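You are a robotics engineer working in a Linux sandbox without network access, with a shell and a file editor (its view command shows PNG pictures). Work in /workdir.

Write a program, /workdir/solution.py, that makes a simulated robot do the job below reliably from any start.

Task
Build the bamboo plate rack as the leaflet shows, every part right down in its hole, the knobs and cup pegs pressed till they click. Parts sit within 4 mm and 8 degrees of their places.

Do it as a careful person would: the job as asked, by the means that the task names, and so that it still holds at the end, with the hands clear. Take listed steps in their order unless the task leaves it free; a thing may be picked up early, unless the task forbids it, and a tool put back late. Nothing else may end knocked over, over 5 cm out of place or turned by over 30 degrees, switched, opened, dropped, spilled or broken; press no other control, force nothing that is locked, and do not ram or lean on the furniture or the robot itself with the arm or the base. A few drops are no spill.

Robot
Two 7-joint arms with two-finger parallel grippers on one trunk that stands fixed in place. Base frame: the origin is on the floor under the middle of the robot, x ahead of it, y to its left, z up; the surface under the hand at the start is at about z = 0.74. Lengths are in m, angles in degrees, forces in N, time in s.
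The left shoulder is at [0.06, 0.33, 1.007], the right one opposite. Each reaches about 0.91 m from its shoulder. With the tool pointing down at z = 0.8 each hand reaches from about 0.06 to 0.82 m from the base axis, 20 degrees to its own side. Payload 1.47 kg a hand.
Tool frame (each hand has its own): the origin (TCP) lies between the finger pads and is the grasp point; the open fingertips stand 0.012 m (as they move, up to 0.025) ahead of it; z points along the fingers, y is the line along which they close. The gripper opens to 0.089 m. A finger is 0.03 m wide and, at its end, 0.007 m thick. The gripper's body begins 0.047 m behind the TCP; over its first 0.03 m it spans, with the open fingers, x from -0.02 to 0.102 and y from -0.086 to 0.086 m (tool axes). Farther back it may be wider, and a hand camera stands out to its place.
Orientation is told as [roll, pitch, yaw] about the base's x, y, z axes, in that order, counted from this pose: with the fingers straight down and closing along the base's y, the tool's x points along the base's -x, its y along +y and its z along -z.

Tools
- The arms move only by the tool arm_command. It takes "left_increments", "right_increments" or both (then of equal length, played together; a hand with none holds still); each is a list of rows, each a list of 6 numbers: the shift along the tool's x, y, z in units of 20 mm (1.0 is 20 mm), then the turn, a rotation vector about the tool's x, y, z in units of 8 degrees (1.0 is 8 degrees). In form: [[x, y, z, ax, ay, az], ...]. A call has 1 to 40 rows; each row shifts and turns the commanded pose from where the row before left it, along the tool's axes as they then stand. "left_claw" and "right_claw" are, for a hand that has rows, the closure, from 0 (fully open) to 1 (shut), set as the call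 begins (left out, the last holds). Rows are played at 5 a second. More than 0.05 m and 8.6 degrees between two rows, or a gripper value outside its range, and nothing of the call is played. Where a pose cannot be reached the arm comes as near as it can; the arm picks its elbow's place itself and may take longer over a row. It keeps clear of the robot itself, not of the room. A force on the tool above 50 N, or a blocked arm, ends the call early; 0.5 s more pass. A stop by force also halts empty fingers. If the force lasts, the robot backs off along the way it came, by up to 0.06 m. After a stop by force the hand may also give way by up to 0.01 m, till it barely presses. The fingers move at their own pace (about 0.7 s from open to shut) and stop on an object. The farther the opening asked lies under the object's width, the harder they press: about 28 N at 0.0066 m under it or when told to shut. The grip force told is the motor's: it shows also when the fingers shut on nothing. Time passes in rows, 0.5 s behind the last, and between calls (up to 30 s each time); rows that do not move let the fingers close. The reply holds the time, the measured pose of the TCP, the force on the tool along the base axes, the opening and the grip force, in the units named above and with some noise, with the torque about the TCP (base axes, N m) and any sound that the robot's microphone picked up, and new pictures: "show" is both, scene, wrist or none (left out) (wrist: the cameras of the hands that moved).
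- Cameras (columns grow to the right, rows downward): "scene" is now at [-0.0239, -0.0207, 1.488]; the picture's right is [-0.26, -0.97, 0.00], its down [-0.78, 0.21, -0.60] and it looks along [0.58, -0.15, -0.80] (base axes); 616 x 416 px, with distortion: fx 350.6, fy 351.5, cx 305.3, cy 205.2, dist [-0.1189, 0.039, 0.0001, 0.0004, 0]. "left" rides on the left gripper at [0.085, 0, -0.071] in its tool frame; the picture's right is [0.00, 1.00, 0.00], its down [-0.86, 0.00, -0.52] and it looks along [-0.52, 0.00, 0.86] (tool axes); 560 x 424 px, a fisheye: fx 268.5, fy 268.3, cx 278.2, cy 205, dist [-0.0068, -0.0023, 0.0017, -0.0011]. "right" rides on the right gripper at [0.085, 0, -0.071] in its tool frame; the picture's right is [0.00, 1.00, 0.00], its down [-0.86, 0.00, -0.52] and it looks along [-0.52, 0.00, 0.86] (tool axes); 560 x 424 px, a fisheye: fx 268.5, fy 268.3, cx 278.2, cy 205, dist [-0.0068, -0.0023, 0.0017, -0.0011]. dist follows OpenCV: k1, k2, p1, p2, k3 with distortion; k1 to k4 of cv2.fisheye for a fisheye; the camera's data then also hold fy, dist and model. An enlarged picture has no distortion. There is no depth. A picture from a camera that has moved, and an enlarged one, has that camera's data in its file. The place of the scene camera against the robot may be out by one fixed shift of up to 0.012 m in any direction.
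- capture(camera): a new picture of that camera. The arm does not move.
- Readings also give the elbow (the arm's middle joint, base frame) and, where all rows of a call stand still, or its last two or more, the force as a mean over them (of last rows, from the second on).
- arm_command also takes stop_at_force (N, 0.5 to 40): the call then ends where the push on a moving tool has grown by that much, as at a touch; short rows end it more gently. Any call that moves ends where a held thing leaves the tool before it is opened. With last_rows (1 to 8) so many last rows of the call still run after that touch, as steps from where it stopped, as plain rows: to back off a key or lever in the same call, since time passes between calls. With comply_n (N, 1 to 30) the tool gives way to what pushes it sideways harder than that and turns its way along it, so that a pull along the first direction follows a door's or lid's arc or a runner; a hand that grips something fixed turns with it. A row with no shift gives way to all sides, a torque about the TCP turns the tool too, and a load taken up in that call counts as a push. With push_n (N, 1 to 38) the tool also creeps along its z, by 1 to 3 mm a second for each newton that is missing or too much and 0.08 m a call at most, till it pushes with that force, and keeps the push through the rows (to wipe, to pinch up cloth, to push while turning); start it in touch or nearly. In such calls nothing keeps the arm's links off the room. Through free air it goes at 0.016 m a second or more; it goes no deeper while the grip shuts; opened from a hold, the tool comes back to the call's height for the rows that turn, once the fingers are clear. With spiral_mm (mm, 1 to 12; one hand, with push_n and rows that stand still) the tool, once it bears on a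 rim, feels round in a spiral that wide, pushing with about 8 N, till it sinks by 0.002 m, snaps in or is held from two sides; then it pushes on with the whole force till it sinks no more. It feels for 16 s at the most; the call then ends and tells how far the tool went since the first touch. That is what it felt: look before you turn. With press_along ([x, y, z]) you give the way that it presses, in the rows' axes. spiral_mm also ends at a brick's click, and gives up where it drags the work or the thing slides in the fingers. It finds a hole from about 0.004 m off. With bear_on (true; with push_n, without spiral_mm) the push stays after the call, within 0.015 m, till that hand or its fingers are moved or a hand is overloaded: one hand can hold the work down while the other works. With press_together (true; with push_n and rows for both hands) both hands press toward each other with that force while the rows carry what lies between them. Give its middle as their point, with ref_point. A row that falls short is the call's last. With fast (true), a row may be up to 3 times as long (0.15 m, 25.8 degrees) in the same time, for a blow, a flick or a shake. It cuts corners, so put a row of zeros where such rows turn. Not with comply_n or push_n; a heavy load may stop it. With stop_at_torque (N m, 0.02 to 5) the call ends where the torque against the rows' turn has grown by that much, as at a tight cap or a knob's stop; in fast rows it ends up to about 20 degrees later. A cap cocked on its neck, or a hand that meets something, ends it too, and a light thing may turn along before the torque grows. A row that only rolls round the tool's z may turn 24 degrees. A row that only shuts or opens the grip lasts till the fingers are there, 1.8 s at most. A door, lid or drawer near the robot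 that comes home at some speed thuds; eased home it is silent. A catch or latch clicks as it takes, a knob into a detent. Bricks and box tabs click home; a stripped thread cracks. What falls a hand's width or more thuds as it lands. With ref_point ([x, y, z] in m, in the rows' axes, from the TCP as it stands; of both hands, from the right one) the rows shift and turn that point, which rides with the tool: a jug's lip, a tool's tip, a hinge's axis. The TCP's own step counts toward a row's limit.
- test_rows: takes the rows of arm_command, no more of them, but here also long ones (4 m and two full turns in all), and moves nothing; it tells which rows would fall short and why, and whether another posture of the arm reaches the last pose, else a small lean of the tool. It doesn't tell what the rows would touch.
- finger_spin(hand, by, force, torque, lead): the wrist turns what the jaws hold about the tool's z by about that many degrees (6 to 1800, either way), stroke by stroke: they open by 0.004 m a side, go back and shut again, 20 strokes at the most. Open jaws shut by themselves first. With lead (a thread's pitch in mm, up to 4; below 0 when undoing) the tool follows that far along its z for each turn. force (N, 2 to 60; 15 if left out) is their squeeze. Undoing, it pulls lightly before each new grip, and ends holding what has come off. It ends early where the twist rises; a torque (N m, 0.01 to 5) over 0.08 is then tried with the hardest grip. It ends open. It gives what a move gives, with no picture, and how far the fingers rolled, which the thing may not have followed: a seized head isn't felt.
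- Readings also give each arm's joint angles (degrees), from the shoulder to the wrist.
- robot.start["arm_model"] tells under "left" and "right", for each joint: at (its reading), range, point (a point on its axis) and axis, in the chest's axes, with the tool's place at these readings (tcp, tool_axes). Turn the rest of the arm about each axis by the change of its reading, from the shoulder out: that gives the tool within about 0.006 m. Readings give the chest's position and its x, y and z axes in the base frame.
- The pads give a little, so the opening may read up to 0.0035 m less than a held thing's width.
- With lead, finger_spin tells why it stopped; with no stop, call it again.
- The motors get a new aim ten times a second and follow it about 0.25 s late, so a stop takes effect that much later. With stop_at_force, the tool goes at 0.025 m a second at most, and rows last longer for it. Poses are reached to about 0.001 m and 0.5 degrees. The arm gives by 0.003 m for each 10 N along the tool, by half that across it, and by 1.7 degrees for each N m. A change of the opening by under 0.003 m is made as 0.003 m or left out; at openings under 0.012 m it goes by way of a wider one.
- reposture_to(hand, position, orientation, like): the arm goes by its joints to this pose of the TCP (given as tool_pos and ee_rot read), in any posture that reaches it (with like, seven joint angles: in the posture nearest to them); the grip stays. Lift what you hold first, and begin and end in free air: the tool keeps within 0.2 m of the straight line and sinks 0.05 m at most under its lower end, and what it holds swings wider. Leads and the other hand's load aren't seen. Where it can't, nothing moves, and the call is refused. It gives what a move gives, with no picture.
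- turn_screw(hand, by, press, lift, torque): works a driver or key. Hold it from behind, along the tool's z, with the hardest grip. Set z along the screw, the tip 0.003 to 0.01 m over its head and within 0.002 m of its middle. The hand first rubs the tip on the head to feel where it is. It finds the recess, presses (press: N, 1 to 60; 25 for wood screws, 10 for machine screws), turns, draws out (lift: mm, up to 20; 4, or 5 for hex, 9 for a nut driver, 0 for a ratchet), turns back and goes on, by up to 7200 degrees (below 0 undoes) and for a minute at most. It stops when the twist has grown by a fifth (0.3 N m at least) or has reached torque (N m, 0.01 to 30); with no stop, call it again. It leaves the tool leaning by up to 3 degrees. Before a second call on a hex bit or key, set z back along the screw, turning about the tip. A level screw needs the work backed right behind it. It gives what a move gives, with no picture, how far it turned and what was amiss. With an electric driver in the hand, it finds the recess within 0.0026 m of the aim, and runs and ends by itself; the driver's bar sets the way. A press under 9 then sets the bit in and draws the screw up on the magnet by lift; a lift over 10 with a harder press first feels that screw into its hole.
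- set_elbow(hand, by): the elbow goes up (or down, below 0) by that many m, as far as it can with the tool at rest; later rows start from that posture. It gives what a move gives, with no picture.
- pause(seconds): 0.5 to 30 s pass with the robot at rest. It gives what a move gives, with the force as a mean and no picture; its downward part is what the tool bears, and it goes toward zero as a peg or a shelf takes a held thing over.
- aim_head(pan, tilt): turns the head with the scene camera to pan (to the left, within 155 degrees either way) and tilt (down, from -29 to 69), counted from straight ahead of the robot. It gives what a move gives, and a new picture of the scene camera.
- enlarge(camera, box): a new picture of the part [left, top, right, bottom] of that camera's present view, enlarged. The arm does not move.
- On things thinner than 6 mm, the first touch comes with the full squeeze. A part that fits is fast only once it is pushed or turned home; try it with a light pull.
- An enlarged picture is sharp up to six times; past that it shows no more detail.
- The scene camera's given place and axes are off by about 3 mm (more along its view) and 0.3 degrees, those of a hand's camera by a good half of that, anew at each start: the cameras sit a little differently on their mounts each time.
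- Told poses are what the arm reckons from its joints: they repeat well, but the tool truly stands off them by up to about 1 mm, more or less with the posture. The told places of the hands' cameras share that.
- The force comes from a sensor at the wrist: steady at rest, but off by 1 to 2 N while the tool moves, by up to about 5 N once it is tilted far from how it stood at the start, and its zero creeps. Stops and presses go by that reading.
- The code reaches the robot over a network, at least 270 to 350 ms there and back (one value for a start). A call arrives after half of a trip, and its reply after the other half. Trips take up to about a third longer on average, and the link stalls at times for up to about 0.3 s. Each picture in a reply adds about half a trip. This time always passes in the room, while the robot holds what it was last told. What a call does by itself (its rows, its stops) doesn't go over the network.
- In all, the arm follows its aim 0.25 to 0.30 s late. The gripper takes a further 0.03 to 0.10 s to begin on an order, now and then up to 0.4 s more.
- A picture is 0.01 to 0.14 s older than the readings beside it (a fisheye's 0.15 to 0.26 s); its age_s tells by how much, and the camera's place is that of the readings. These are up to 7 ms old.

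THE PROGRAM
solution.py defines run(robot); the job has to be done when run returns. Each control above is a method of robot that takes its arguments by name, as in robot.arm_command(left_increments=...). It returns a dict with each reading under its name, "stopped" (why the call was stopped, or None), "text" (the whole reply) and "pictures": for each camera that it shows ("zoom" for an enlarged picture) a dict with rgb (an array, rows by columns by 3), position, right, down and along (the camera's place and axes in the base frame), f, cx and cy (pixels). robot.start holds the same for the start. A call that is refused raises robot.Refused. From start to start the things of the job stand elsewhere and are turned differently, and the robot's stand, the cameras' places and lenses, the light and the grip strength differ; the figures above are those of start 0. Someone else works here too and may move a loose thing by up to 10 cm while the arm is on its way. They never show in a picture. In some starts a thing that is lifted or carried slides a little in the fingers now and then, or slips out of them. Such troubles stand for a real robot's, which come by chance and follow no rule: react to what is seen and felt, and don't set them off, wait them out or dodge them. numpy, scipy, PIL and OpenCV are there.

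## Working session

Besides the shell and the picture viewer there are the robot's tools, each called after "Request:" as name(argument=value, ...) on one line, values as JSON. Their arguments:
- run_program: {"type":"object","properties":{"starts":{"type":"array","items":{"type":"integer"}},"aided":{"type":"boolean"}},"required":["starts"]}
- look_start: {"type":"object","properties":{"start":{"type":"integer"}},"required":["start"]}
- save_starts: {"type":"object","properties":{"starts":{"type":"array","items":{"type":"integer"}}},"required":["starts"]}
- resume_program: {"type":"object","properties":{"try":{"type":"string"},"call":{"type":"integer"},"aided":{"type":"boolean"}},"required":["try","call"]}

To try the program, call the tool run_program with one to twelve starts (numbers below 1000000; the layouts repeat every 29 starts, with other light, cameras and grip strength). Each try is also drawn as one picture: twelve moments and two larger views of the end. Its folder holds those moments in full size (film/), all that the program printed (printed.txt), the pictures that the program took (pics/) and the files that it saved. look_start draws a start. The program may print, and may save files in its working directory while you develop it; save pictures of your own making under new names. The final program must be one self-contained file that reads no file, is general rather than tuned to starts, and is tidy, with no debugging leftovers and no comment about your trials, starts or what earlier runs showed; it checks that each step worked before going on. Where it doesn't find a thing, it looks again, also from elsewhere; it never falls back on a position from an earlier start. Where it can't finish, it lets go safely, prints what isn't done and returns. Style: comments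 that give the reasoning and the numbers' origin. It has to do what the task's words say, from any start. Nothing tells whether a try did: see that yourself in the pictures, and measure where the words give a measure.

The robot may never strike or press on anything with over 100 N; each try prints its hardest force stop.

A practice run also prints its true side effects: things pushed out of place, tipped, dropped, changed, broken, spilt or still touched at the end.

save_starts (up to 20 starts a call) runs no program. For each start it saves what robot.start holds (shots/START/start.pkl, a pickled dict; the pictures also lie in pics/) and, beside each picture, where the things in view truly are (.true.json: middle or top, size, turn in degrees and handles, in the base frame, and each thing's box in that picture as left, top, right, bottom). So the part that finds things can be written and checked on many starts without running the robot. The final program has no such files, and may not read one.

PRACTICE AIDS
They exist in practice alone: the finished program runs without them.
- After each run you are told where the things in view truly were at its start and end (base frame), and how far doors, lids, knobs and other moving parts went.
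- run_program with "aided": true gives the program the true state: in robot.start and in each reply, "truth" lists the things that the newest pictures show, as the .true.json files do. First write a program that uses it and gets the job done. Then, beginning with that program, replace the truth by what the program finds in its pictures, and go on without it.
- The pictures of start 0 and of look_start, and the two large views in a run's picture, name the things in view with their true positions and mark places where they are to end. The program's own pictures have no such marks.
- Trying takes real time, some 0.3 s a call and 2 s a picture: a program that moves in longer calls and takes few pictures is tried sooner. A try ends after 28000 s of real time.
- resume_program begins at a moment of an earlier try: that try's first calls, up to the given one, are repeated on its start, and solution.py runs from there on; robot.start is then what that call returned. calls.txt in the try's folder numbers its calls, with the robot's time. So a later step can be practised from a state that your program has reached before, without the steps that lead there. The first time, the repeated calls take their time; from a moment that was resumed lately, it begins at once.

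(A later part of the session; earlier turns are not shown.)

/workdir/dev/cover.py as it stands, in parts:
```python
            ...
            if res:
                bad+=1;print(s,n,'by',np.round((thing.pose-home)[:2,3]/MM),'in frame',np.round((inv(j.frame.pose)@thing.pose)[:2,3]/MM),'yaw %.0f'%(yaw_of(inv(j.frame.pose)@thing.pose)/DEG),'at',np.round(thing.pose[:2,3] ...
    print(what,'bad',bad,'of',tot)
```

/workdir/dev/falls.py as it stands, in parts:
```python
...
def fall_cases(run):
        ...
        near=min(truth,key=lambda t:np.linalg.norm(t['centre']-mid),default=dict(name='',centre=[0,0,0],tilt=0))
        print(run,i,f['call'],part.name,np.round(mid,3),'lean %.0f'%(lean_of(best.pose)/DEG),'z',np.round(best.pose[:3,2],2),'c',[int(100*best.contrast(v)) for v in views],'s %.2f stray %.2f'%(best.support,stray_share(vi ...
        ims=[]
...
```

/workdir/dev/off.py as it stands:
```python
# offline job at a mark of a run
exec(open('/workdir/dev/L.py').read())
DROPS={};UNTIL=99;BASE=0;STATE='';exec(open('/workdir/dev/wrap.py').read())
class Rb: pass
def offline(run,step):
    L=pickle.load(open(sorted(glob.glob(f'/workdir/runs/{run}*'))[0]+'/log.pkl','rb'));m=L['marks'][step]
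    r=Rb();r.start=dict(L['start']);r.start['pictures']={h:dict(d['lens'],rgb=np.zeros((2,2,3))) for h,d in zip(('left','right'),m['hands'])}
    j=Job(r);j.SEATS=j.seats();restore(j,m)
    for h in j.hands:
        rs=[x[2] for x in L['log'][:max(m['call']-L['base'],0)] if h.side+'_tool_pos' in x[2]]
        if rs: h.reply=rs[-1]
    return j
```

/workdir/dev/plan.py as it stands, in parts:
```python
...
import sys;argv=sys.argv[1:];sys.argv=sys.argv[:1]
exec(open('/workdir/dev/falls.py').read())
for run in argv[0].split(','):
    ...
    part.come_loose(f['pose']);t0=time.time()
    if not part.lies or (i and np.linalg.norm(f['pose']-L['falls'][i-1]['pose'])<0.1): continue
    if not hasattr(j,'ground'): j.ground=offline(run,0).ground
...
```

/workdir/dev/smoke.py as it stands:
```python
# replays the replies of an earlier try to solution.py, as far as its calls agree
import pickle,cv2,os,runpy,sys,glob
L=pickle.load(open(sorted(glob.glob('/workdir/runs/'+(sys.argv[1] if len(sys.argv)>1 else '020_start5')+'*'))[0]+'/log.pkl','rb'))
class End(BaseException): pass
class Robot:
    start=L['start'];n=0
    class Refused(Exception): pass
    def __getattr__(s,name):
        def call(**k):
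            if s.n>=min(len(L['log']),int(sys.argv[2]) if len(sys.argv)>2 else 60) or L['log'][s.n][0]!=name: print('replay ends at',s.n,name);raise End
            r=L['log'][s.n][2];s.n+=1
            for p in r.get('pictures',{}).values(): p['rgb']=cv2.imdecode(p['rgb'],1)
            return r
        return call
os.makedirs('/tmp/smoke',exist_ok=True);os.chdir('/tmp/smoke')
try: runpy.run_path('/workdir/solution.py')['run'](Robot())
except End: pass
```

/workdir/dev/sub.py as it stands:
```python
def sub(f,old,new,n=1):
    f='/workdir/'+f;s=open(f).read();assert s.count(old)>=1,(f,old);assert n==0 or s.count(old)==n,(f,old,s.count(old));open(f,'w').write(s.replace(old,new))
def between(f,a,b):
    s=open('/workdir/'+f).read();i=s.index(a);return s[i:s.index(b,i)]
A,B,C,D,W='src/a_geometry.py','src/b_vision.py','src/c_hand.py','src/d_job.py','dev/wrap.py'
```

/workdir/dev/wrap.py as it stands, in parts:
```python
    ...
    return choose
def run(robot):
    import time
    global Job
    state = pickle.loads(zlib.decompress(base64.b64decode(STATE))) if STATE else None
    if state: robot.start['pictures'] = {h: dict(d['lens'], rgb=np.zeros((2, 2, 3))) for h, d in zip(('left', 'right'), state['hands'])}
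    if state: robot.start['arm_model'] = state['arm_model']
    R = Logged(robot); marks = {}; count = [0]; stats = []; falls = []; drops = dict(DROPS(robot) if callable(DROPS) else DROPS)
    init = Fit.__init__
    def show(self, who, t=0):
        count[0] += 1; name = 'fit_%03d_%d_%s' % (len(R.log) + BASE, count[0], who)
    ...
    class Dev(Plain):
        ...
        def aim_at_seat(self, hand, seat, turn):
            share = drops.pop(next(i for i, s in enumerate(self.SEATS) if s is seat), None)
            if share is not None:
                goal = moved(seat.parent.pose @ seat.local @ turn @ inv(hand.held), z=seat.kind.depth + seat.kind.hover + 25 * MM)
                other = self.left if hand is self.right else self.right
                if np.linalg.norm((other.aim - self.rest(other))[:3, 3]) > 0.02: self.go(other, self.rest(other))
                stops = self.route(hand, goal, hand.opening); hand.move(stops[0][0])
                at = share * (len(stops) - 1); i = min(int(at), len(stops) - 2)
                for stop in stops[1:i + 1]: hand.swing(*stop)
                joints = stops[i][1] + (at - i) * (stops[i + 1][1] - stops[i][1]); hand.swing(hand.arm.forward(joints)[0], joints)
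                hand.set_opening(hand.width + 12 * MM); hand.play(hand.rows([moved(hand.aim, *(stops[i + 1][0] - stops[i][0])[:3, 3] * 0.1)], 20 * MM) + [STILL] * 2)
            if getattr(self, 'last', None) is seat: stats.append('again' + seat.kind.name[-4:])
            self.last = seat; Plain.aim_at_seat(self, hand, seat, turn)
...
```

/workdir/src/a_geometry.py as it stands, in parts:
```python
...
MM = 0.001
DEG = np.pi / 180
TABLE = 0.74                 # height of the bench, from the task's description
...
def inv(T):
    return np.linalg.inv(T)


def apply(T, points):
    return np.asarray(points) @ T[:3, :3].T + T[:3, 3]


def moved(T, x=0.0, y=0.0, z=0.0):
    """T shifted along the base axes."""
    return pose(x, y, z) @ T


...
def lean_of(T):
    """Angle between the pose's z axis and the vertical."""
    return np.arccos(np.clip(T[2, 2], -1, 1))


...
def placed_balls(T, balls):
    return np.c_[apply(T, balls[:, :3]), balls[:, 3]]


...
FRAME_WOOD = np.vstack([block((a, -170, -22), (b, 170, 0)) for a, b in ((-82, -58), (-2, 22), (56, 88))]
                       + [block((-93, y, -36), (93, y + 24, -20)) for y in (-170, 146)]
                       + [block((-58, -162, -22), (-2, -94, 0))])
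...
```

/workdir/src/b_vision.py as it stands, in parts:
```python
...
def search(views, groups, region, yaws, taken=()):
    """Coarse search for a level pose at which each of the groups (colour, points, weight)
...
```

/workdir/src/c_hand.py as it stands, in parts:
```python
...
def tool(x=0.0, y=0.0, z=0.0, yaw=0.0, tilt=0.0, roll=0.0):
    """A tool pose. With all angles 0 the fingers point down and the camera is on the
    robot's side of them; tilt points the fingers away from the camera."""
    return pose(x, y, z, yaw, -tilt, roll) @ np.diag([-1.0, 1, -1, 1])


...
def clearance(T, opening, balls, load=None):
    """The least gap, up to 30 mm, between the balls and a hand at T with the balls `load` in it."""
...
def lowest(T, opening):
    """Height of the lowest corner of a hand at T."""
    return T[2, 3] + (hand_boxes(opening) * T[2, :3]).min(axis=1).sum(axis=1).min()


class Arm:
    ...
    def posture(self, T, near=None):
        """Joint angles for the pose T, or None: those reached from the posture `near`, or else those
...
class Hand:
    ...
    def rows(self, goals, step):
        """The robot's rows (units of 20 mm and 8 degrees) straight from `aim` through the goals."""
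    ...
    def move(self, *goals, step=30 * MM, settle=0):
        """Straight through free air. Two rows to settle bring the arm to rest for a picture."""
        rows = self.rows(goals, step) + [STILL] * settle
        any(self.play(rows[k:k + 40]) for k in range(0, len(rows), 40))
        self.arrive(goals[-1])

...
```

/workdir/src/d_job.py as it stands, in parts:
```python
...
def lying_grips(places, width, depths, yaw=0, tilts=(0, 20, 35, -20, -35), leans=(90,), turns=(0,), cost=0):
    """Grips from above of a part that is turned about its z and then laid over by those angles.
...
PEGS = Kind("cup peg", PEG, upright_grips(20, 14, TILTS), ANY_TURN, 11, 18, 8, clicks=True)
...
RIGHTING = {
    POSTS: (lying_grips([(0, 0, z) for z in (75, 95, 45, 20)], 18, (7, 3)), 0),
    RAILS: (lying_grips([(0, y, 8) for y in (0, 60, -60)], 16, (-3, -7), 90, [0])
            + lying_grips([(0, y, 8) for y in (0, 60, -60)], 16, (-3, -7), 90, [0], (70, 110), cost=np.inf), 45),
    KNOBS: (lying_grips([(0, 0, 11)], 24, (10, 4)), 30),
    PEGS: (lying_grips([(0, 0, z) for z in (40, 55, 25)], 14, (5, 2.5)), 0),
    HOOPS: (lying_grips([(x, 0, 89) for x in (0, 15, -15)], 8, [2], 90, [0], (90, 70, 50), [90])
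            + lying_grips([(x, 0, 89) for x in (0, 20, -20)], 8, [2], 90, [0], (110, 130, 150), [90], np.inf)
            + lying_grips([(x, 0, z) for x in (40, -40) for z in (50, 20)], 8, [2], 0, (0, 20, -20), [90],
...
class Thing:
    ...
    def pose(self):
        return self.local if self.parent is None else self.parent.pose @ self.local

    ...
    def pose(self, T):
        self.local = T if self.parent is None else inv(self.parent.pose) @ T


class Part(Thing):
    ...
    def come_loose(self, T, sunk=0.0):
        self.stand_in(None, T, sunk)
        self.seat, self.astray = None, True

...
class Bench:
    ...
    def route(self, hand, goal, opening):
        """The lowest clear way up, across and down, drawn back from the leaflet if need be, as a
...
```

View /workdir/v/a.jpg

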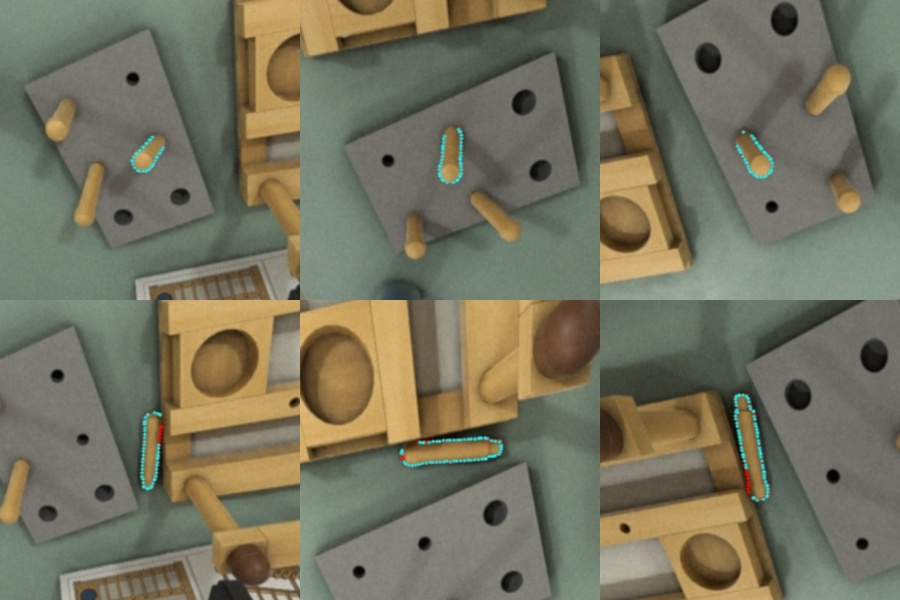

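```bash
cd /workdir; python3 - <<'E'
import glob,re,os
from collections import defaultdict
seen=defaultdict(lambda:[0,0,0]);ev=[]
for d in sorted(glob.glob('runs/0*')):
    f=d+'/trace.txt'
    if not os.path.exists(f): continue
    ls=open(f).read().split('\n');st=int(d.split('start')[1].split('_')[0])
    calls=[(i,l) for i,l in enumerate(ls) if re.match(r'\d+ t=',l)]
    lifts=0;prev=None;t0=None;z0=None;held=False
    for i,l in calls:
        m=re.match(r'(\d+) t=([\d.]+) (\w) n=(\d+) \[([^]]*)\].* w ([\d.]+) ([\d.]+) (\{.*?\})',l)
        if not m: continue
        c,t,h,n,p,w,g,o=m.groups();w=float(w);g=float(g);t=float(t);p=[float(x) for x in p.split(',')]
        opened='claw' in o and not re.search(r"claw': 1\.0",o)
        if not held and w>0.004 and g>12 and not opened: held=h;lifts+=1;t0=t;p0=p;w0=w;c0=int(c)
        elif held==h:
            if opened: held=False
            elif w<w0-0.0045 or 'left the tool' in l:
                ev.append((d[5:],c,'w%.0f'%(w0*1e3),'lift#%d'%lifts,'call+%d'%(int(c)-c0),'dt %.1f'%(t-t0),'d',[round((a-b)*1e3) for a,b in zip(p,p0)]));held=False;seen[st][1]+=1
    seen[st][0]+=lifts
    seen[st][2]+=sum(1 for l in ls if 'held change' in l and max(abs(float(x)) for x in re.findall(r'-?\d+\.\d*',l.split('plain')[0]))>2.5)
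for e in ev: print(*e)
print({k:tuple(v) for k,v in sorted(seen.items())})
E
```

```text
020_start14 404 w8 lift#15 call+4 dt 7.4 d [-47, -154, 70]
020_start3 88 w26 lift#3 call+2 dt 3.2 d [66, 2, 96]
031_start4 457 w10 lift#13 call+6 dt 14.1 d [8, -49, 57]
032_start11 173 w23 lift#6 call+3 dt 5.8 d [81, 22, 80]
032_start11 531 w8 lift#19 call+7 dt 18.9 d [-67, -89, 35]
032_start18 107 w26 lift#4 call+2 dt 2.8 d [1, 0, 35]
033_start11 498 w10 lift#18 call+2 dt 3.0 d [1, 0, 23]
033_start11 730 w49 lift#26 call+3 dt 4.9 d [144, 151, 84]
033_start15 152 w26 lift#6 call+2 dt 3.0 d [-1, 1, 35]
034_start15 303 w14 lift#1 call+2 dt 3.9 d [0, 1, 125]
{0: (37, 0, 0), 1: (59, 0, 3), 2: (45, 0, 0), 3: (49, 1, 4), 4: (45, 1, 0), 5: (36, 0, 1), 6: (39, 0, 0), 7: (19, 0, 2), 8: (63, 0, 1), 9: (54, 0, 1), 10: (49, 0, 1), 11: (100, 4, 7), 12: (22, 0, 0), 13: (21, 0, 0), 14: (34, 1, 2), 15: (49, 2, 5), 16: (35, 0, 1), 17: (42, 0, 0), 18: (41, 1, 3), 19: (17, 0, 0)}
```

```bash
cd /workdir; cat > /tmp/e.py <<'E'
exec(open('/workdir/dev/sub.py').read())
sub(D,'''    PEGS: (lying_grips([(0, 0, z) for z in (40, 55, 25)], 14, (5, 2.5)), 0),
''','''    PEGS: (lying_grips([(0, 0, z) for z in (40, 55, 25)], 14, (5, 2.5))
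           + lying_grips([(0, y, 38) for y in (0, 9, -9)], 76, [3], 90, (0, 12, 25, -12, -25), cost=np.inf), 0),
''')
E
python3 /tmp/e.py; sed -i 's/if not part.lies or (i and/if not part.lies or (os.environ.get("KIND",part.name)!=part.name) or (i and/; 1a import os' dev/plan.py; KIND="cup peg" python3 dev/plan.py $(grep -l "fallen" runs/0[23]*/trace.txt | while read f; do grep -q "truth \[('cup peg'" $f && basename $(dirname $f); done | tr '\n' ',' | sed 's/,$//') 2>&1 | cut -c1-170
```

```text
030_start1 5 cup peg [-0.033 -0.052 -0.018] lean 88 48 [ 0.  0. 15.] right cost 7.3/0.0 open 19 hand lean 36 -> 55 [ 0.316 -0.075  0.74 ] 0 12s
030_start17 8 cup peg [-0.096 -0.193 -0.018] lean 103 127 [ 0.  0. 15.] right cost 1.4/1.0 open 32 hand lean 33 -> 70 [ 0.394 -0.183  0.74 ] 0 9s
030_start2 4 cup peg [ 0.062 -0.072  0.008] lean 90 0 [-60.   0.  75.] cannot unpack non-iterable NoneType object 14s
030_start2 5 cup peg [-0.153  0.04  -0.026] lean 88 562 [ 0.  0. 15.] right cost 0.2/0.0 open 32 hand lean 18 -> 70 [ 0.387 -0.171  0.74 ] 0 18s
031_start10 4 cup peg [-0.04  -0.178  0.001] lean 70 179 [ 0.  0. 15.] right cost 1.0/0.0 open 32 hand lean 20 -> 55 [ 0.415 -0.02   0.74 ] 0 12s
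031_start3 9 cup peg [ 0.029 -0.045 -0.019] lean 89 0 [ 0.  0. 15.] cannot unpack non-iterable NoneType object 15s
031_start6 3 cup peg [-0.023 -0.2   -0.028] lean 90 0 [ 0.  0. 15.] cannot unpack non-iterable NoneType object 9s
031_start8 5 cup peg [-0.    -0.25  -0.028] lean 90 122 [ 0.  0. 15.] right cost -0.3/inf open 94 hand lean 3 -> 12 [ 0.36  -0.126  0.749] 90 14s
031_start8 8 cup peg [-0.14  -0.076 -0.028] lean 88 568 [ 0.  0. 15.] right cost 0.2/0.0 open 32 hand lean 18 -> 70 [ 0.372 -0.164  0.74 ] 0 19s
034_start15 1 cup peg [ 0.046 -0.182 -0.03 ] lean 88 0 [ 0.  0. 15.] cannot unpack non-iterable NoneType object 8s
034_start15 3 cup peg [ 0.046 -0.182 -0.028] lean 88 0 [ 0.  0. 15.] cannot unpack non-iterable NoneType object 9s
```

```bash
cd /workdir; cat > dev/why.py <<'E'
# why.py RUN index: the grips that come nearest to working
import sys;argv=sys.argv[1:];sys.argv=sys.argv[:1]
exec(open('/workdir/dev/falls.py').read())
for i,(L,f,j,part,views,truth) in enumerate(fall_cases(argv[0])):
    if i==int(argv[1]): break
part.come_loose(f['pose']);F=inv(j.frame.pose)
print('in frame',np.round(apply(F@part.pose,[[0,0,0],[0,0,part.kind.shape.height]])/MM))
names=[t for t in j.things if t is not part];rows=[]
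for hand,grip,turn in product(j.hands,RIGHTING[part.kind][0],part.kind.turns):
    T=moved(part.pose@turn@grip.pose,z=4*MM)
    if T[2,2]>-np.cos(50*DEG) or hand.arm.posture(T) is None: continue
    o=grip.width+5*MM;g={}
    for t in names:
        b=placed_balls(t.pose,FRAME_WOOD if t is j.frame else t.balls)
        g[t.name+str(j.things.index(t))]=min((clearance(moved(T,z=z*MM),o,b),z) for z in (0,20,45,70,95,120))
    g['table']=(lowest(T,o)-TABLE-0.5*MM,0)
    w=sorted(g.items(),key=lambda e:e[1])[:3]
    rows.append((w[0][1][0],hand.side[0],round(grip.width/MM),'lean %.0f'%(lean_of(T@inv(tool()))/DEG),np.round(apply(F,T[:3,3])/MM),[(k,round(v[0]/MM,1),v[1]) for k,v in w]))
for r in sorted(rows,key=lambda r:-r[0])[:5]: print(*r[1:])
E
python3 dev/why.py 034_start15 1;python3 dev/why.py 031_start6 3; python3 dev/why.py 031_start3 9;  python3 dev/why.py 030_start2 4
```

```text
in frame [[  84. -186.  -31.]
 [   8. -177.  -28.]]
l 14 lean 35 [  43. -194.   -3.] [('frame0', np.float64(-1.7), 0), ('peg stand11', np.float64(-1.3), 0), ('table', np.float64(-0.2), 0)]
r 14 lean 35 [  43. -194.   -3.] [('frame0', np.float64(-1.7), 0), ('peg stand11', np.float64(-1.3), 0), ('table', np.float64(-0.2), 0)]
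l 14 lean 35 [  43. -194.   -3.] [('frame0', np.float64(-1.7), 0), ('peg stand11', np.float64(-1.3), 0), ('table', np.float64(-0.2), 0)]
r 14 lean 35 [  43. -194.   -3.] [('frame0', np.float64(-1.7), 0), ('peg stand11', np.float64(-1.3), 0), ('table', np.float64(-0.2), 0)]
l 14 lean 35 [  43. -193.   -5.] [('frame0', np.float64(-2.8), 0), ('peg stand11', np.float64(-2.6), 0), ('table', np.float64(-2.4), 0)]
in frame [[  14. -191.  -28.]
 [ -60. -210.  -27.]]
l 76 lean 40 [ -22. -204.   -4.] [('cup rail2', np.float64(-1.8), 70), ('frame0', np.float64(-1.5), 0), ('peg stand11', np.float64(2.3), 0)]
r 76 lean 40 [ -22. -204.   -4.] [('cup rail2', np.float64(-1.8), 70), ('frame0', np.float64(-1.5), 0), ('peg stand11', np.float64(2.3), 0)]
l 76 lean 18 [ -23. -200.   -6.] [('cup rail2', np.float64(-2.0), 45), ('peg stand11', np.float64(-1.0), 0), ('frame0', np.float64(-0.4), 0)]
l 76 lean 18 [ -23. -200.   -6.] [('cup rail2', np.float64(-2.0), 45), ('peg stand11', np.float64(-1.0), 0), ('frame0', np.float64(-0.4), 0)]
r 76 lean 18 [ -23. -200.   -6.] [('cup rail2', np.float64(-2.0), 45), ('peg stand11', np.float64(-1.0), 0), ('frame0', np.float64(-0.4), 0)]
in frame [[ 29.  -8. -19.]
 [ 29. -83. -18.]]
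l 14 lean 30 [ 19. -47.   2.] [('frame0', np.float64(-3.0), 0), ('table', np.float64(8.4), 0), ('cup rail2', np.float64(10.2), 45)]
l 14 lean 45 [ 15. -47.  -1.] [('frame0', np.float64(-3.0), 0), ('table', np.float64(5.5), 0), ('cup rail2', np.float64(17.0), 95)]
l 14 lean 36 [ 17. -47.   6.] [('frame0', np.float64(-3.0), 0), ('cup rail2', np.float64(7.5), 45), ('table', np.float64(8.5), 0)]
l 14 lean 49 [ 13. -47.   2.] [('frame0', np.float64(-3.0), 0), ('table', np.float64(5.6), 0), ('cup rail2', np.float64(17.0), 95)]
l 14 lean 45 [ 17. -47.   6.] [('frame0', np.float64(-3.0), 0), ('cup rail2', np.float64(2.0), 45), ('table', np.float64(8.5), 0)]
in frame [[ 99. -67.   8.]
 [ 24. -76.   8.]]
r 14 lean 25 [ 46. -80.  35.] [('cup rail2', np.float64(-6.5), 70), ('knob19', np.float64(-5.5), 20), ('post13', np.float64(-3.9), 0)]
r 14 lean 25 [ 46. -80.  35.] [('cup rail2', np.float64(-6.5), 70), ('knob19', np.float64(-5.5), 20), ('post13', np.float64(-3.9), 0)]
l 14 lean 20 [ 45. -74.  36.] [('cup rail2', np.float64(-7.0), 70), ('frame0', np.float64(11.8), 0), ('knob19', np.float64(11.9), 45)]
r 14 lean 20 [ 45. -74.  36.] [('cup rail2', np.float64(-7.0), 70), ('frame0', np.float64(11.8), 0), ('knob19', np.float64(11.9), 45)]
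l 14 lean 20 [ 45. -74.  36.] [('cup rail2', np.float64(-7.0), 70), ('frame0', np.float64(11.8), 0), ('knob19', np.float64(11.9), 45)]
```

```bash
cd /workdir; cat > /tmp/e.py <<'E'
exec(open('/workdir/dev/sub.py').read())
sub(D,'''    PEGS: (lying_grips([(0, 0, z) for z in (40, 55, 25)], 14, (5, 2.5))
           + lying_grips([(0, y, 38) for y in (0, 9, -9)], 76, [3], 90, (0, 12, 25, -12, -25), cost=np.inf), 0),
''','''    PEGS: (lying_grips([(0, 0, z) for z in (40, 55, 25)], 14, (5, 2.5)), 0),
''')
sub(W,'''                stops = self.route(hand, goal, hand.opening); hand.move(stops[0][0])
''','''                stops = self.route(hand, goal, hand.opening)
                if share < 0:
                    hand.move(moved(hand.aim, z=-share * (stops[0][0] - hand.aim)[2, 3] + MM)); hand.grip(hand.width + 6 * MM)
                hand.move(stops[0][0])
''')
sub(W,'''def run(robot):
    import time''','''def lift_drops(*sets):
    def choose(robot):
        rng = np.random.default_rng(int(abs(robot.start['right_tool_pos'][1]) * 1e4) + sets[0][0])
        return {k: -rng.uniform(0.2, 1) for k in sets[rng.integers(len(sets))]}
    return choose
def run(robot):
    import time''')
E
python3 /tmp/e.py; DROPS="lift_drops((1,3,6,10,13,16),(2,4,7,9,12,15),(0,4,5,11,14,16))" python3 build.py; python3 dev/smoke.py
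```

```text
replay ends at 40 arm_command
 t=80
```

Request:
run_program(starts=[0,2,5,7,12,13,16,19], aided=true)

```text
start 0: the program ran to its end; ended at 2001 s after 799 calls; force stops 0; side effects: none; picture: runs/035_start0/film.png
truly, at the start (base frame, m): plate rack frame middle [0.498, -0.094, 0.758], turned -89.0 degrees; plate hoop middle [0.406, 0.193, 0.791], turned -9.0 degrees; plate hoop middle [0.446, 0.187, 0.791], turned -9.0 degrees; plate hoop middle [0.485, 0.181, 0.791], turned -9.0 degrees; plate hoop middle [0.525, 0.175, 0.791], turned -9.0 degrees; plate hoop middle [0.564, 0.169, 0.791], turned -9.0 degrees; plate hoop middle [0.604, 0.162, 0.791], turned -9.0 degrees; plate hoop middle [0.643, 0.156, 0.791], turned -9.0 degrees; cup rail middle [0.356, -0.116, 0.748], turned -82.0 degrees; rack post middle [0.6, -0.355, 0.813], turned -90.0 degrees; rack post middle [0.6, -0.415, 0.813], turned -90.0 degrees; spoon pot middle [0.54, -0.565, 0.782], turned 54.0 degrees; post knob middle [0.416, -0.416, 0.751], turned -123.0 degrees; post knob middle [0.365, -0.354, 0.751], turned -4.0 degrees; cup peg middle [0.54, -0.355, 0.787], turned -90.0 degrees; cup peg middle [0.54, -0.415, 0.787], turned -90.0 degrees
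truly, at the end (base frame, m): plate rack frame middle [0.498, -0.094, 0.758], turned -89.0 degrees; plate hoop middle [0.469, -0.164, 0.807], turned -89.0 degrees; plate hoop middle [0.468, -0.128, 0.807], turned -89.0 degrees; plate hoop middle [0.468, -0.092, 0.807], turned -89.0 degrees; plate hoop middle [0.467, -0.056, 0.807], turned -89.0 degrees; plate hoop middle [0.467, -0.022, 0.807], turned -89.0 degrees; plate hoop middle [0.592, 0.164, 0.791], turned -10.0 degrees; plate hoop middle [0.615, 0.16, 0.8], turned -10.0 degrees; cup rail middle [0.569, -0.094, 0.876], turned -89.0 degrees; rack post middle [0.568, 0.057, 0.825], turned -48.0 degrees; rack post middle [0.571, -0.244, 0.825], turned 14.0 degrees; spoon pot middle [0.54, -0.565, 0.782], turned 54.0 degrees; post knob middle [0.571, -0.244, 0.895], turned -165.0 degrees; post knob middle [0.568, 0.057, 0.895], turned 103.0 degrees; cup peg middle [0.571, -0.187, 0.911], turned 17.0 degrees; cup peg middle [0.57, -0.125, 0.911], turned 31.0 degrees
  lost: the fallen hoop can't be found
  found True hoop stand [-4.  4.]
Stopped: the hoop isn't where it was.
Not fitted: hoop, pot
fpost0 OK0 fknob0 OK4 f peg0 OK5 slidhoop[-1,-1,-5] fhoop0 slidhoop[1,0,-4] OK11 f? f? f? f? f? f? f? f? LOST14 fhoop0 fhoop0 fhoop0 fhoop0 fhoop0 fhoop0 fhoop0 t=2000

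start 2: the program ran to its end; ended at 1843 s after 739 calls; force stops 0; side effects: pr hoop block tipped; pr hoop0 on the floor; pr hoop1 on the floor; picture: runs/035_start2/film.png
truly, at the start (base frame, m): plate rack frame middle [0.546, -0.121, 0.758], turned -90.0 degrees; plate hoop middle [0.352, 0.189, 0.791], turned -5.0 degrees; plate hoop middle [0.392, 0.186, 0.791], turned -5.0 degrees; plate hoop middle [0.432, 0.182, 0.791], turned -5.0 degrees; plate hoop middle [0.472, 0.179, 0.791], turned -5.0 degrees; plate hoop middle [0.512, 0.175, 0.791], turned -5.0 degrees; plate hoop middle [0.552, 0.172, 0.791], turned -5.0 degrees; plate hoop middle [0.592, 0.168, 0.791], turned -5.0 degrees; cup rail middle [0.378, -0.116, 0.748], turned 73.0 degrees; rack post middle [0.604, -0.375, 0.813], turned -96.0 degrees; rack post middle [0.598, -0.435, 0.813], turned -96.0 degrees; spoon pot middle [0.462, -0.523, 0.782], turned -54.0 degrees; post knob middle [0.33, -0.33, 0.751], turned 85.0 degrees; post knob middle [0.399, -0.435, 0.751], turned 102.0 degrees; cup peg middle [0.544, -0.369, 0.787], turned -96.0 degrees; cup peg middle [0.538, -0.429, 0.787], turned -96.0 degrees
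truly, at the end (base frame, m): plate rack frame middle [0.553, -0.127, 0.758], turned -93.0 degrees; plate hoop middle [0.369, 0.396, 0.004], turned 168.0 degrees; plate hoop middle [0.521, -0.195, 0.807], turned 87.0 degrees; plate hoop middle [0.522, -0.159, 0.807], turned -93.0 degrees; plate hoop middle [0.524, -0.123, 0.807], turned -93.0 degrees; plate hoop middle [0.524, -0.089, 0.807], turned -93.0 degrees; plate hoop middle [0.527, -0.051, 0.807], turned 87.0 degrees; cup rail middle [0.625, -0.13, 0.876], turned 87.0 degrees; rack post middle [0.631, 0.02, 0.825], turned -52.0 degrees; rack post middle [0.618, -0.28, 0.825], turned -82.0 degrees; spoon pot middle [0.462, -0.523, 0.782], turned -54.0 degrees; post knob middle [0.618, -0.28, 0.895], turned -45.0 degrees; post knob middle [0.631, 0.02, 0.895], turned 159.0 degrees; cup peg middle [0.621, -0.223, 0.911], turned 10.0 degrees; cup peg middle [0.627, -0.099, 0.911], turned 23.0 degrees; cup peg middle [0.624, -0.161, 0.911], turned -12.0 degrees
Stopped: the fallen hoop can't be found.
Not fitted: hoop, hoop, pot
frail0 OK2 fknob0 OK4 f peg0 OK7 fhoop26 fhoop24 fhoop20 OK9 fhoop0 slidhoop[4,1,-3] OK12 fhoop24 f? f? f? f? f? f? f? f? t=1843

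start 5: the program ran to its end; ended at 1325 s after 629 calls; force stops 0; side effects: none; picture: runs/035_start5/film.png
truly, at the start (base frame, m): plate rack frame middle [0.543, -0.031, 0.758], turned -85.0 degrees; plate hoop middle [0.46, 0.298, 0.791], turned -5.0 degrees; plate hoop middle [0.499, 0.295, 0.791], turned -5.0 degrees; plate hoop middle [0.539, 0.292, 0.791], turned -5.0 degrees; plate hoop middle [0.579, 0.288, 0.791], turned -5.0 degrees; plate hoop middle [0.619, 0.285, 0.791], turned -5.0 degrees; plate hoop middle [0.659, 0.281, 0.791], turned -5.0 degrees; plate hoop middle [0.699, 0.278, 0.791], turned -5.0 degrees; cup rail middle [0.387, -0.011, 0.748], turned -92.0 degrees; rack post middle [0.6, -0.255, 0.813], turned -90.0 degrees; rack post middle [0.6, -0.315, 0.813], turned -90.0 degrees; spoon pot middle [0.43, -0.424, 0.782], turned 35.0 degrees; post knob middle [0.378, -0.238, 0.751], turned 43.0 degrees; post knob middle [0.329, -0.294, 0.751], turned -38.0 degrees; cup peg middle [0.54, -0.255, 0.787], turned -90.0 degrees; cup peg middle [0.54, -0.315, 0.787], turned -90.0 degrees
truly, at the end (base frame, m): plate rack frame middle [0.544, -0.031, 0.758], turned -85.0 degrees; plate hoop middle [0.52, -0.103, 0.807], turned -85.0 degrees; plate hoop middle [0.517, -0.067, 0.807], turned -85.0 degrees; plate hoop middle [0.514, -0.031, 0.807], turned -85.0 degrees; plate hoop middle [0.51, 0.004, 0.807], turned -85.0 degrees; plate hoop middle [0.507, 0.04, 0.807], turned -85.0 degrees; plate hoop middle [0.503, 0.076, 0.807], turned -85.0 degrees; plate hoop middle [0.5, 0.112, 0.807], turned -85.0 degrees; cup rail middle [0.616, -0.025, 0.876], turned -85.0 degrees; rack post middle [0.629, -0.174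, 0.825], turned -82.0 degrees; rack post middle [0.601, 0.125, 0.825], turned -68.0 degrees; spoon pot middle [0.526, -0.16, 0.802], turned 90.0 degrees; post knob middle [0.601, 0.125, 0.895], turned 109.0 degrees; post knob middle [0.629, -0.174, 0.895], turned -116.0 degrees; cup peg middle [0.618, -0.056, 0.911], turned 145.0 degrees; cup peg middle [0.624, -0.117, 0.911], turned -98.0 degrees
The rack is built.
frail0 slidrail[0,0,4] OK2 fknob0 OK4 f peg89 f peg0 OK7 fhoop0 slidhoop[5,2,-2] pushhoop OK9 slidhoop[0,-1,-4] fhoop0 slidhoop[4,3,-2] pushhoop OK12 sphoop16/20s pushhoop fhoop0 slidhoop[1,1,-3] sphoop16/20s pushhoop OK15 t=1325

start 7: the program ran to its end; ended at 1271 s after 584 calls; force stops 0; side effects: none; picture: runs/035_start7/film.png
truly, at the start (base frame, m): plate rack frame middle [0.594, 0.024, 0.758], turned -93.0 degrees; plate hoop middle [0.389, 0.328, 0.791], turned -2.0 degrees; plate hoop middle [0.429, 0.327, 0.791], turned -2.0 degrees; plate hoop middle [0.469, 0.326, 0.791], turned -2.0 degrees; plate hoop middle [0.509, 0.325, 0.791], turned -2.0 degrees; plate hoop middle [0.549, 0.324, 0.791], turned -2.0 degrees; plate hoop middle [0.589, 0.323, 0.791], turned -2.0 degrees; plate hoop middle [0.629, 0.322, 0.791], turned -2.0 degrees; cup rail middle [0.44, 0.041, 0.748], turned -94.0 degrees; rack post middle [0.662, -0.231, 0.813], turned -99.0 degrees; rack post middle [0.652, -0.29, 0.813], turned -99.0 degrees; spoon pot middle [0.439, -0.423, 0.782], turned 95.0 degrees; post knob middle [0.435, -0.194, 0.751], turned 77.0 degrees; post knob middle [0.425, -0.355, 0.751], turned -36.0 degrees; cup peg middle [0.603, -0.221, 0.787], turned -99.0 degrees; cup peg middle [0.593, -0.28, 0.787],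 turned -99.0 degrees
truly, at the end (base frame, m): plate rack frame middle [0.593, 0.024, 0.758], turned -93.0 degrees; plate hoop middle [0.56, -0.044, 0.807], turned 87.0 degrees; plate hoop middle [0.562, -0.01, 0.807], turned -93.0 degrees; plate hoop middle [0.563, 0.028, 0.807], turned 87.0 degrees; plate hoop middle [0.565, 0.064, 0.807], turned 87.0 degrees; plate hoop middle [0.567, 0.102, 0.807], turned 87.0 degrees; plate hoop middle [0.571, 0.172, 0.807], turned 87.0 degrees; plate hoop middle [0.569, 0.136, 0.807], turned 87.0 degrees; cup rail middle [0.665, 0.02, 0.876], turned -93.0 degrees; rack post middle [0.657, -0.13, 0.825], turned -107.0 degrees; rack post middle [0.673, 0.17, 0.825], turned -79.0 degrees; spoon pot middle [0.556, -0.102, 0.802], turned 135.0 degrees; post knob middle [0.657, -0.13, 0.895], turned 153.0 degrees; post knob middle [0.673, 0.17, 0.895], turned 79.0 degrees; cup peg middle [0.667, 0.051, 0.911], turned -78.0 degrees; cup peg middle [0.67, 0.113, 0.911], turned 178.0 degrees
The rack is built.
fpost0 OK1 fknob0 OK3 f peg0 OK6 fhoop0 slidhoop[-6,-2,-8] sphoop17/4s pushhoop OK10 sphoop15/3s fhoop0 slidhoop[2,0,-4] sphoop16/20s OK13 sphoop17/20s pushhoop fpot0 OK16 t=1271

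start 12: the program ran to its end; ended at 1185 s after 567 calls; force stops 0; side effects: none; picture: runs/035_start12/film.png
truly, at the start (base frame, m): plate rack frame middle [0.502, -0.093, 0.758], turned -86.0 degrees; plate hoop middle [0.364, 0.17, 0.791], turned -3.0 degrees; plate hoop middle [0.404, 0.169, 0.791], turned -3.0 degrees; plate hoop middle [0.444, 0.167, 0.791], turned -3.0 degrees; plate hoop middle [0.484, 0.165, 0.791], turned -3.0 degrees; plate hoop middle [0.524, 0.163, 0.791], turned -3.0 degrees; plate hoop middle [0.564, 0.162, 0.791], turned -3.0 degrees; plate hoop middle [0.604, 0.16, 0.791], turned -3.0 degrees; cup rail middle [0.295, -0.159, 0.748], turned -85.0 degrees; rack post middle [0.545, -0.382, 0.813], turned -76.0 degrees; rack post middle [0.56, -0.44, 0.813], turned -76.0 degrees; spoon pot middle [0.699, -0.462, 0.782], turned -77.0 degrees; post knob middle [0.416, -0.312, 0.751], turned 31.0 degrees; post knob middle [0.361, -0.457, 0.751], turned -31.0 degrees; cup peg middle [0.487, -0.397, 0.787], turned -76.0 degrees; cup peg middle [0.502, -0.455, 0.787], turned -76.0 degrees
truly, at the end (base frame, m): plate rack frame middle [0.502, -0.093, 0.758], turned -86.0 degrees; plate hoop middle [0.477, -0.165, 0.807], turned -86.0 degrees; plate hoop middle [0.474, -0.129, 0.807], turned -86.0 degrees; plate hoop middle [0.472, -0.093, 0.807], turned -86.0 degrees; plate hoop middle [0.469, -0.057, 0.807], turned -86.0 degrees; plate hoop middle [0.466, -0.021, 0.807], turned -86.0 degrees; plate hoop middle [0.464, 0.015, 0.807], turned -86.0 degrees; plate hoop middle [0.461, 0.051, 0.807], turned -86.0 degrees; cup rail middle [0.573, -0.087, 0.876], turned -86.0 degrees; rack post middle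 [0.585, -0.237, 0.825], turned -132.0 degrees; rack post middle [0.562, 0.062, 0.825], turned -31.0 degrees; spoon pot middle [0.714, -0.372, 0.768], turned 8.0 degrees; post knob middle [0.562, 0.062, 0.895], turned 65.0 degrees; post knob middle [0.585, -0.237, 0.895], turned -69.0 degrees; cup peg middle [0.58, -0.18, 0.911], turned -42.0 degrees; cup peg middle [0.576, -0.118, 0.911], turned 19.0 degrees
  found True pot [-2.  4.]
  lost: the right hand has no clear way
The rack is built.
fpost0 OK0 fknob0 OK4 f peg88 f peg0 OK5 fhoop0 slidhoop[1,-1,-3] OK11 fhoop0 OK14 LOST16 t=1184

start 13: the program ran to its end; ended at 1549 s after 690 calls; force stops 0; side effects: none; picture: runs/035_start13/film.png
truly, at the start (base frame, m): plate rack frame middle [0.59, -0.026, 0.758], turned -98.0 degrees; plate hoop middle [0.454, 0.23, 0.791], turned 12.0 degrees; plate hoop middle [0.493, 0.238, 0.791], turned 12.0 degrees; plate hoop middle [0.532, 0.246, 0.791], turned 12.0 degrees; plate hoop middle [0.572, 0.254, 0.791], turned 12.0 degrees; plate hoop middle [0.611, 0.262, 0.791], turned 12.0 degrees; plate hoop middle [0.65, 0.27, 0.791], turned 12.0 degrees; plate hoop middle [0.689, 0.279, 0.791], turned 12.0 degrees; cup rail middle [0.435, -0.047, 0.748], turned -93.0 degrees; rack post middle [0.655, -0.266, 0.813], turned -93.0 degrees; rack post middle [0.653, -0.326, 0.813], turned -93.0 degrees; spoon pot middle [0.479, -0.48, 0.782], turned -135.0 degrees; post knob middle [0.403, -0.259, 0.751], turned 38.0 degrees; post knob middle [0.48, -0.409, 0.751], turned -132.0 degrees; cup peg middle [0.595, -0.264, 0.787], turned -93.0 degrees; cup peg middle [0.593, -0.324, 0.787], turned -93.0 degrees
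truly, at the end (base frame, m): plate rack frame middle [0.59, -0.026, 0.758], turned -98.0 degrees; plate hoop middle [0.552, -0.091, 0.807], turned 82.0 degrees; plate hoop middle [0.556, -0.057, 0.807], turned -98.0 degrees; plate hoop middle [0.561, -0.02, 0.807], turned 82.0 degrees; plate hoop middle [0.566, 0.016, 0.807], turned 82.0 degrees; plate hoop middle [0.571, 0.052, 0.807], turned 82.0 degrees; plate hoop middle [0.575, 0.088, 0.807], turned -98.0 degrees; plate hoop middle [0.579, 0.123, 0.807], turned -98.0 degrees; cup rail middle [0.662, -0.035, 0.876], turned -98.0 degrees; rack post middle [0.642, -0.183, 0.825], turned -87.0 degrees; rack post middle [0.681, 0.114, 0.825], turned -85.0 degrees; spoon pot middle [0.545, -0.148, 0.802], turned -38.0 degrees; post knob middle [0.695, 0.187, 0.752], turned 135.0 degrees; post knob middle [0.642, -0.183, 0.895], turned -95.0 degrees; cup peg middle [0.658, -0.066, 0.911], turned -96.0 degrees; cup peg middle [0.65, -0.127, 0.911], turned -97.0 degrees
  lost: the knob doesn't go in
The rack is built.
fpost0 OK1 fknob3 fknob1 fknob1 fknob1 fknob1 fknob1 slidknob[2,0,-4] slidknob[1,1,-3] againknob slidknob[-2,0,5] spknob0/19s againknob slidknob[-2,0,3] spknob-0/19s againknob againknob spknob0/19s againknob spknob-0/19s LOST3 f peg0 OK6 fhoop0 slidhoop[2,0,-3] OK10 fhoop0 slidhoop[1,1,-3] OK13 fpot0 OK16 t=1549

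start 16: the program ran to its end; ended at 1316 s after 614 calls; force stops 0; side effects: none; picture: runs/035_start16/film.png
truly, at the start (base frame, m): plate rack frame middle [0.483, -0.003, 0.758], turned -77.0 degrees; plate hoop middle [0.311, 0.257, 0.791], turned 2.0 degrees; plate hoop middle [0.351, 0.259, 0.791], turned 2.0 degrees; plate hoop middle [0.391, 0.26, 0.791], turned 2.0 degrees; plate hoop middle [0.431, 0.261, 0.791], turned 2.0 degrees; plate hoop middle [0.471, 0.262, 0.791], turned 2.0 degrees; plate hoop middle [0.511, 0.263, 0.791], turned 2.0 degrees; plate hoop middle [0.551, 0.265, 0.791], turned 2.0 degrees; cup rail middle [0.31, 0.008, 0.748], turned -93.0 degrees; rack post middle [0.562, -0.248, 0.813], turned -86.0 degrees; rack post middle [0.566, -0.308, 0.813], turned -86.0 degrees; spoon pot middle [0.306, -0.355, 0.782], turned 64.0 degrees; post knob middle [0.296, -0.204, 0.751], turned -92.0 degrees; post knob middle [0.473, -0.393, 0.751], turned 108.0 degrees; cup peg middle [0.502, -0.252, 0.787], turned -86.0 degrees; cup peg middle [0.506, -0.312, 0.787], turned -86.0 degrees
truly, at the end (base frame, m): plate rack frame middle [0.483, -0.003, 0.758], turned -77.0 degrees; plate hoop middle [0.462, -0.044, 0.807], turned 103.0 degrees; plate hoop middle [0.469, -0.077, 0.807], turned 103.0 degrees; plate hoop middle [0.453, -0.007, 0.807], turned -77.0 degrees; plate hoop middle [0.445, 0.028, 0.807], turned -77.0 degrees; plate hoop middle [0.437, 0.063, 0.807], turned -77.0 degrees; plate hoop middle [0.421, 0.133, 0.807], turned 103.0 degrees; plate hoop middle [0.429, 0.098, 0.807], turned 103.0 degrees; cup rail middle [0.554, 0.012, 0.876], turned -77.0 degrees; rack post middle [0.586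, -0.134, 0.825], turned 0.0 degrees; rack post middle [0.52, 0.159, 0.825], turned -117.0 degrees; spoon pot middle [0.482, -0.134, 0.802], turned -30.0 degrees; post knob middle [0.52, 0.159, 0.895], turned 124.0 degrees; post knob middle [0.586, -0.134, 0.895], turned 137.0 degrees; cup peg middle [0.561, -0.018, 0.911], turned -76.0 degrees; cup peg middle [0.533, 0.103, 0.911], turned -76.0 degrees
The rack is built.
fpost0 OK0 fknob0 OK4 f peg90 f peg89 f peg0 OK5 fhoop0 slidhoop[2,-1,-4] OK11 fhoop0 slidhoop[2,-1,-4] OK14 f? fpot0 OK16 t=1316

start 19: the program ran to its end; ended at 1697 s after 775 calls; force stops 0; side effects: none; picture: runs/035_start19/film.png
truly, at the start (base frame, m): plate rack frame middle [0.501, 0.045, 0.758], turned -84.0 degrees; plate hoop middle [0.384, 0.327, 0.791], turned 5.0 degrees; plate hoop middle [0.424, 0.331, 0.791], turned 5.0 degrees; plate hoop middle [0.464, 0.335, 0.791], turned 5.0 degrees; plate hoop middle [0.504, 0.338, 0.791], turned 5.0 degrees; plate hoop middle [0.543, 0.342, 0.791], turned 5.0 degrees; plate hoop middle [0.583, 0.346, 0.791], turned 5.0 degrees; plate hoop middle [0.623, 0.35, 0.791], turned 5.0 degrees; cup rail middle [0.292, 0.021, 0.748], turned -89.0 degrees; rack post middle [0.554, -0.227, 0.813], turned -77.0 degrees; rack post middle [0.568, -0.285, 0.813], turned -77.0 degrees; spoon pot middle [0.353, -0.428, 0.782], turned -176.0 degrees; post knob middle [0.369, -0.189, 0.751], turned 46.0 degrees; post knob middle [0.271, -0.282, 0.751], turned 5.0 degrees; cup peg middle [0.496, -0.241, 0.787], turned -77.0 degrees; cup peg middle [0.509, -0.299, 0.787], turned -77.0 degrees
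truly, at the end (base frame, m): plate rack frame middle [0.499, 0.037, 0.758], turned -84.0 degrees; plate hoop middle [0.476, -0.036, 0.807], turned -84.0 degrees; plate hoop middle [0.473, 0.0, 0.807], turned -84.0 degrees; plate hoop middle [0.469, 0.034, 0.807], turned -84.0 degrees; plate hoop middle [0.466, 0.07, 0.807], turned -84.0 degrees; plate hoop middle [0.462, 0.107, 0.807], turned 96.0 degrees; plate hoop middle [0.458, 0.143, 0.807], turned -84.0 degrees; plate hoop middle [0.455, 0.179, 0.807], turned 96.0 degrees; cup rail middle [0.571, 0.044, 0.876], turned -84.0 degrees; rack post middle [0.556, 0.194, 0.825], turned -28.0 degrees; rack post middle [0.586, -0.105, 0.825], turned -122.0 degrees; spoon pot middle [0.483, -0.093, 0.802], turned 161.0 degrees; post knob middle [0.586, -0.105, 0.896], turned 129.0 degrees; post knob middle [0.556, 0.194, 0.896], turned -71.0 degrees; cup peg middle [0.561, 0.137, 0.911], turned 38.0 degrees; cup peg middle [0.567, 0.074, 0.912], turned -157.0 degrees
  found True leaflet [ 0. -2.]
  found True knob [-2. -2.]
  stands 0.26
  found True hoop stand [-56.  36.]
The rack is built.
frail0 OK2 fknob0 OK4 f peg89 f peg88 f peg0 OK7 fhoop26 fhoop23 againhoop pushhoop fhoop75 againhoop OK9 fhoop0 slidhoop[1,-1,-4] OK12 fhoop112 fhoop90 fhoop91 OK15 t=1697
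```

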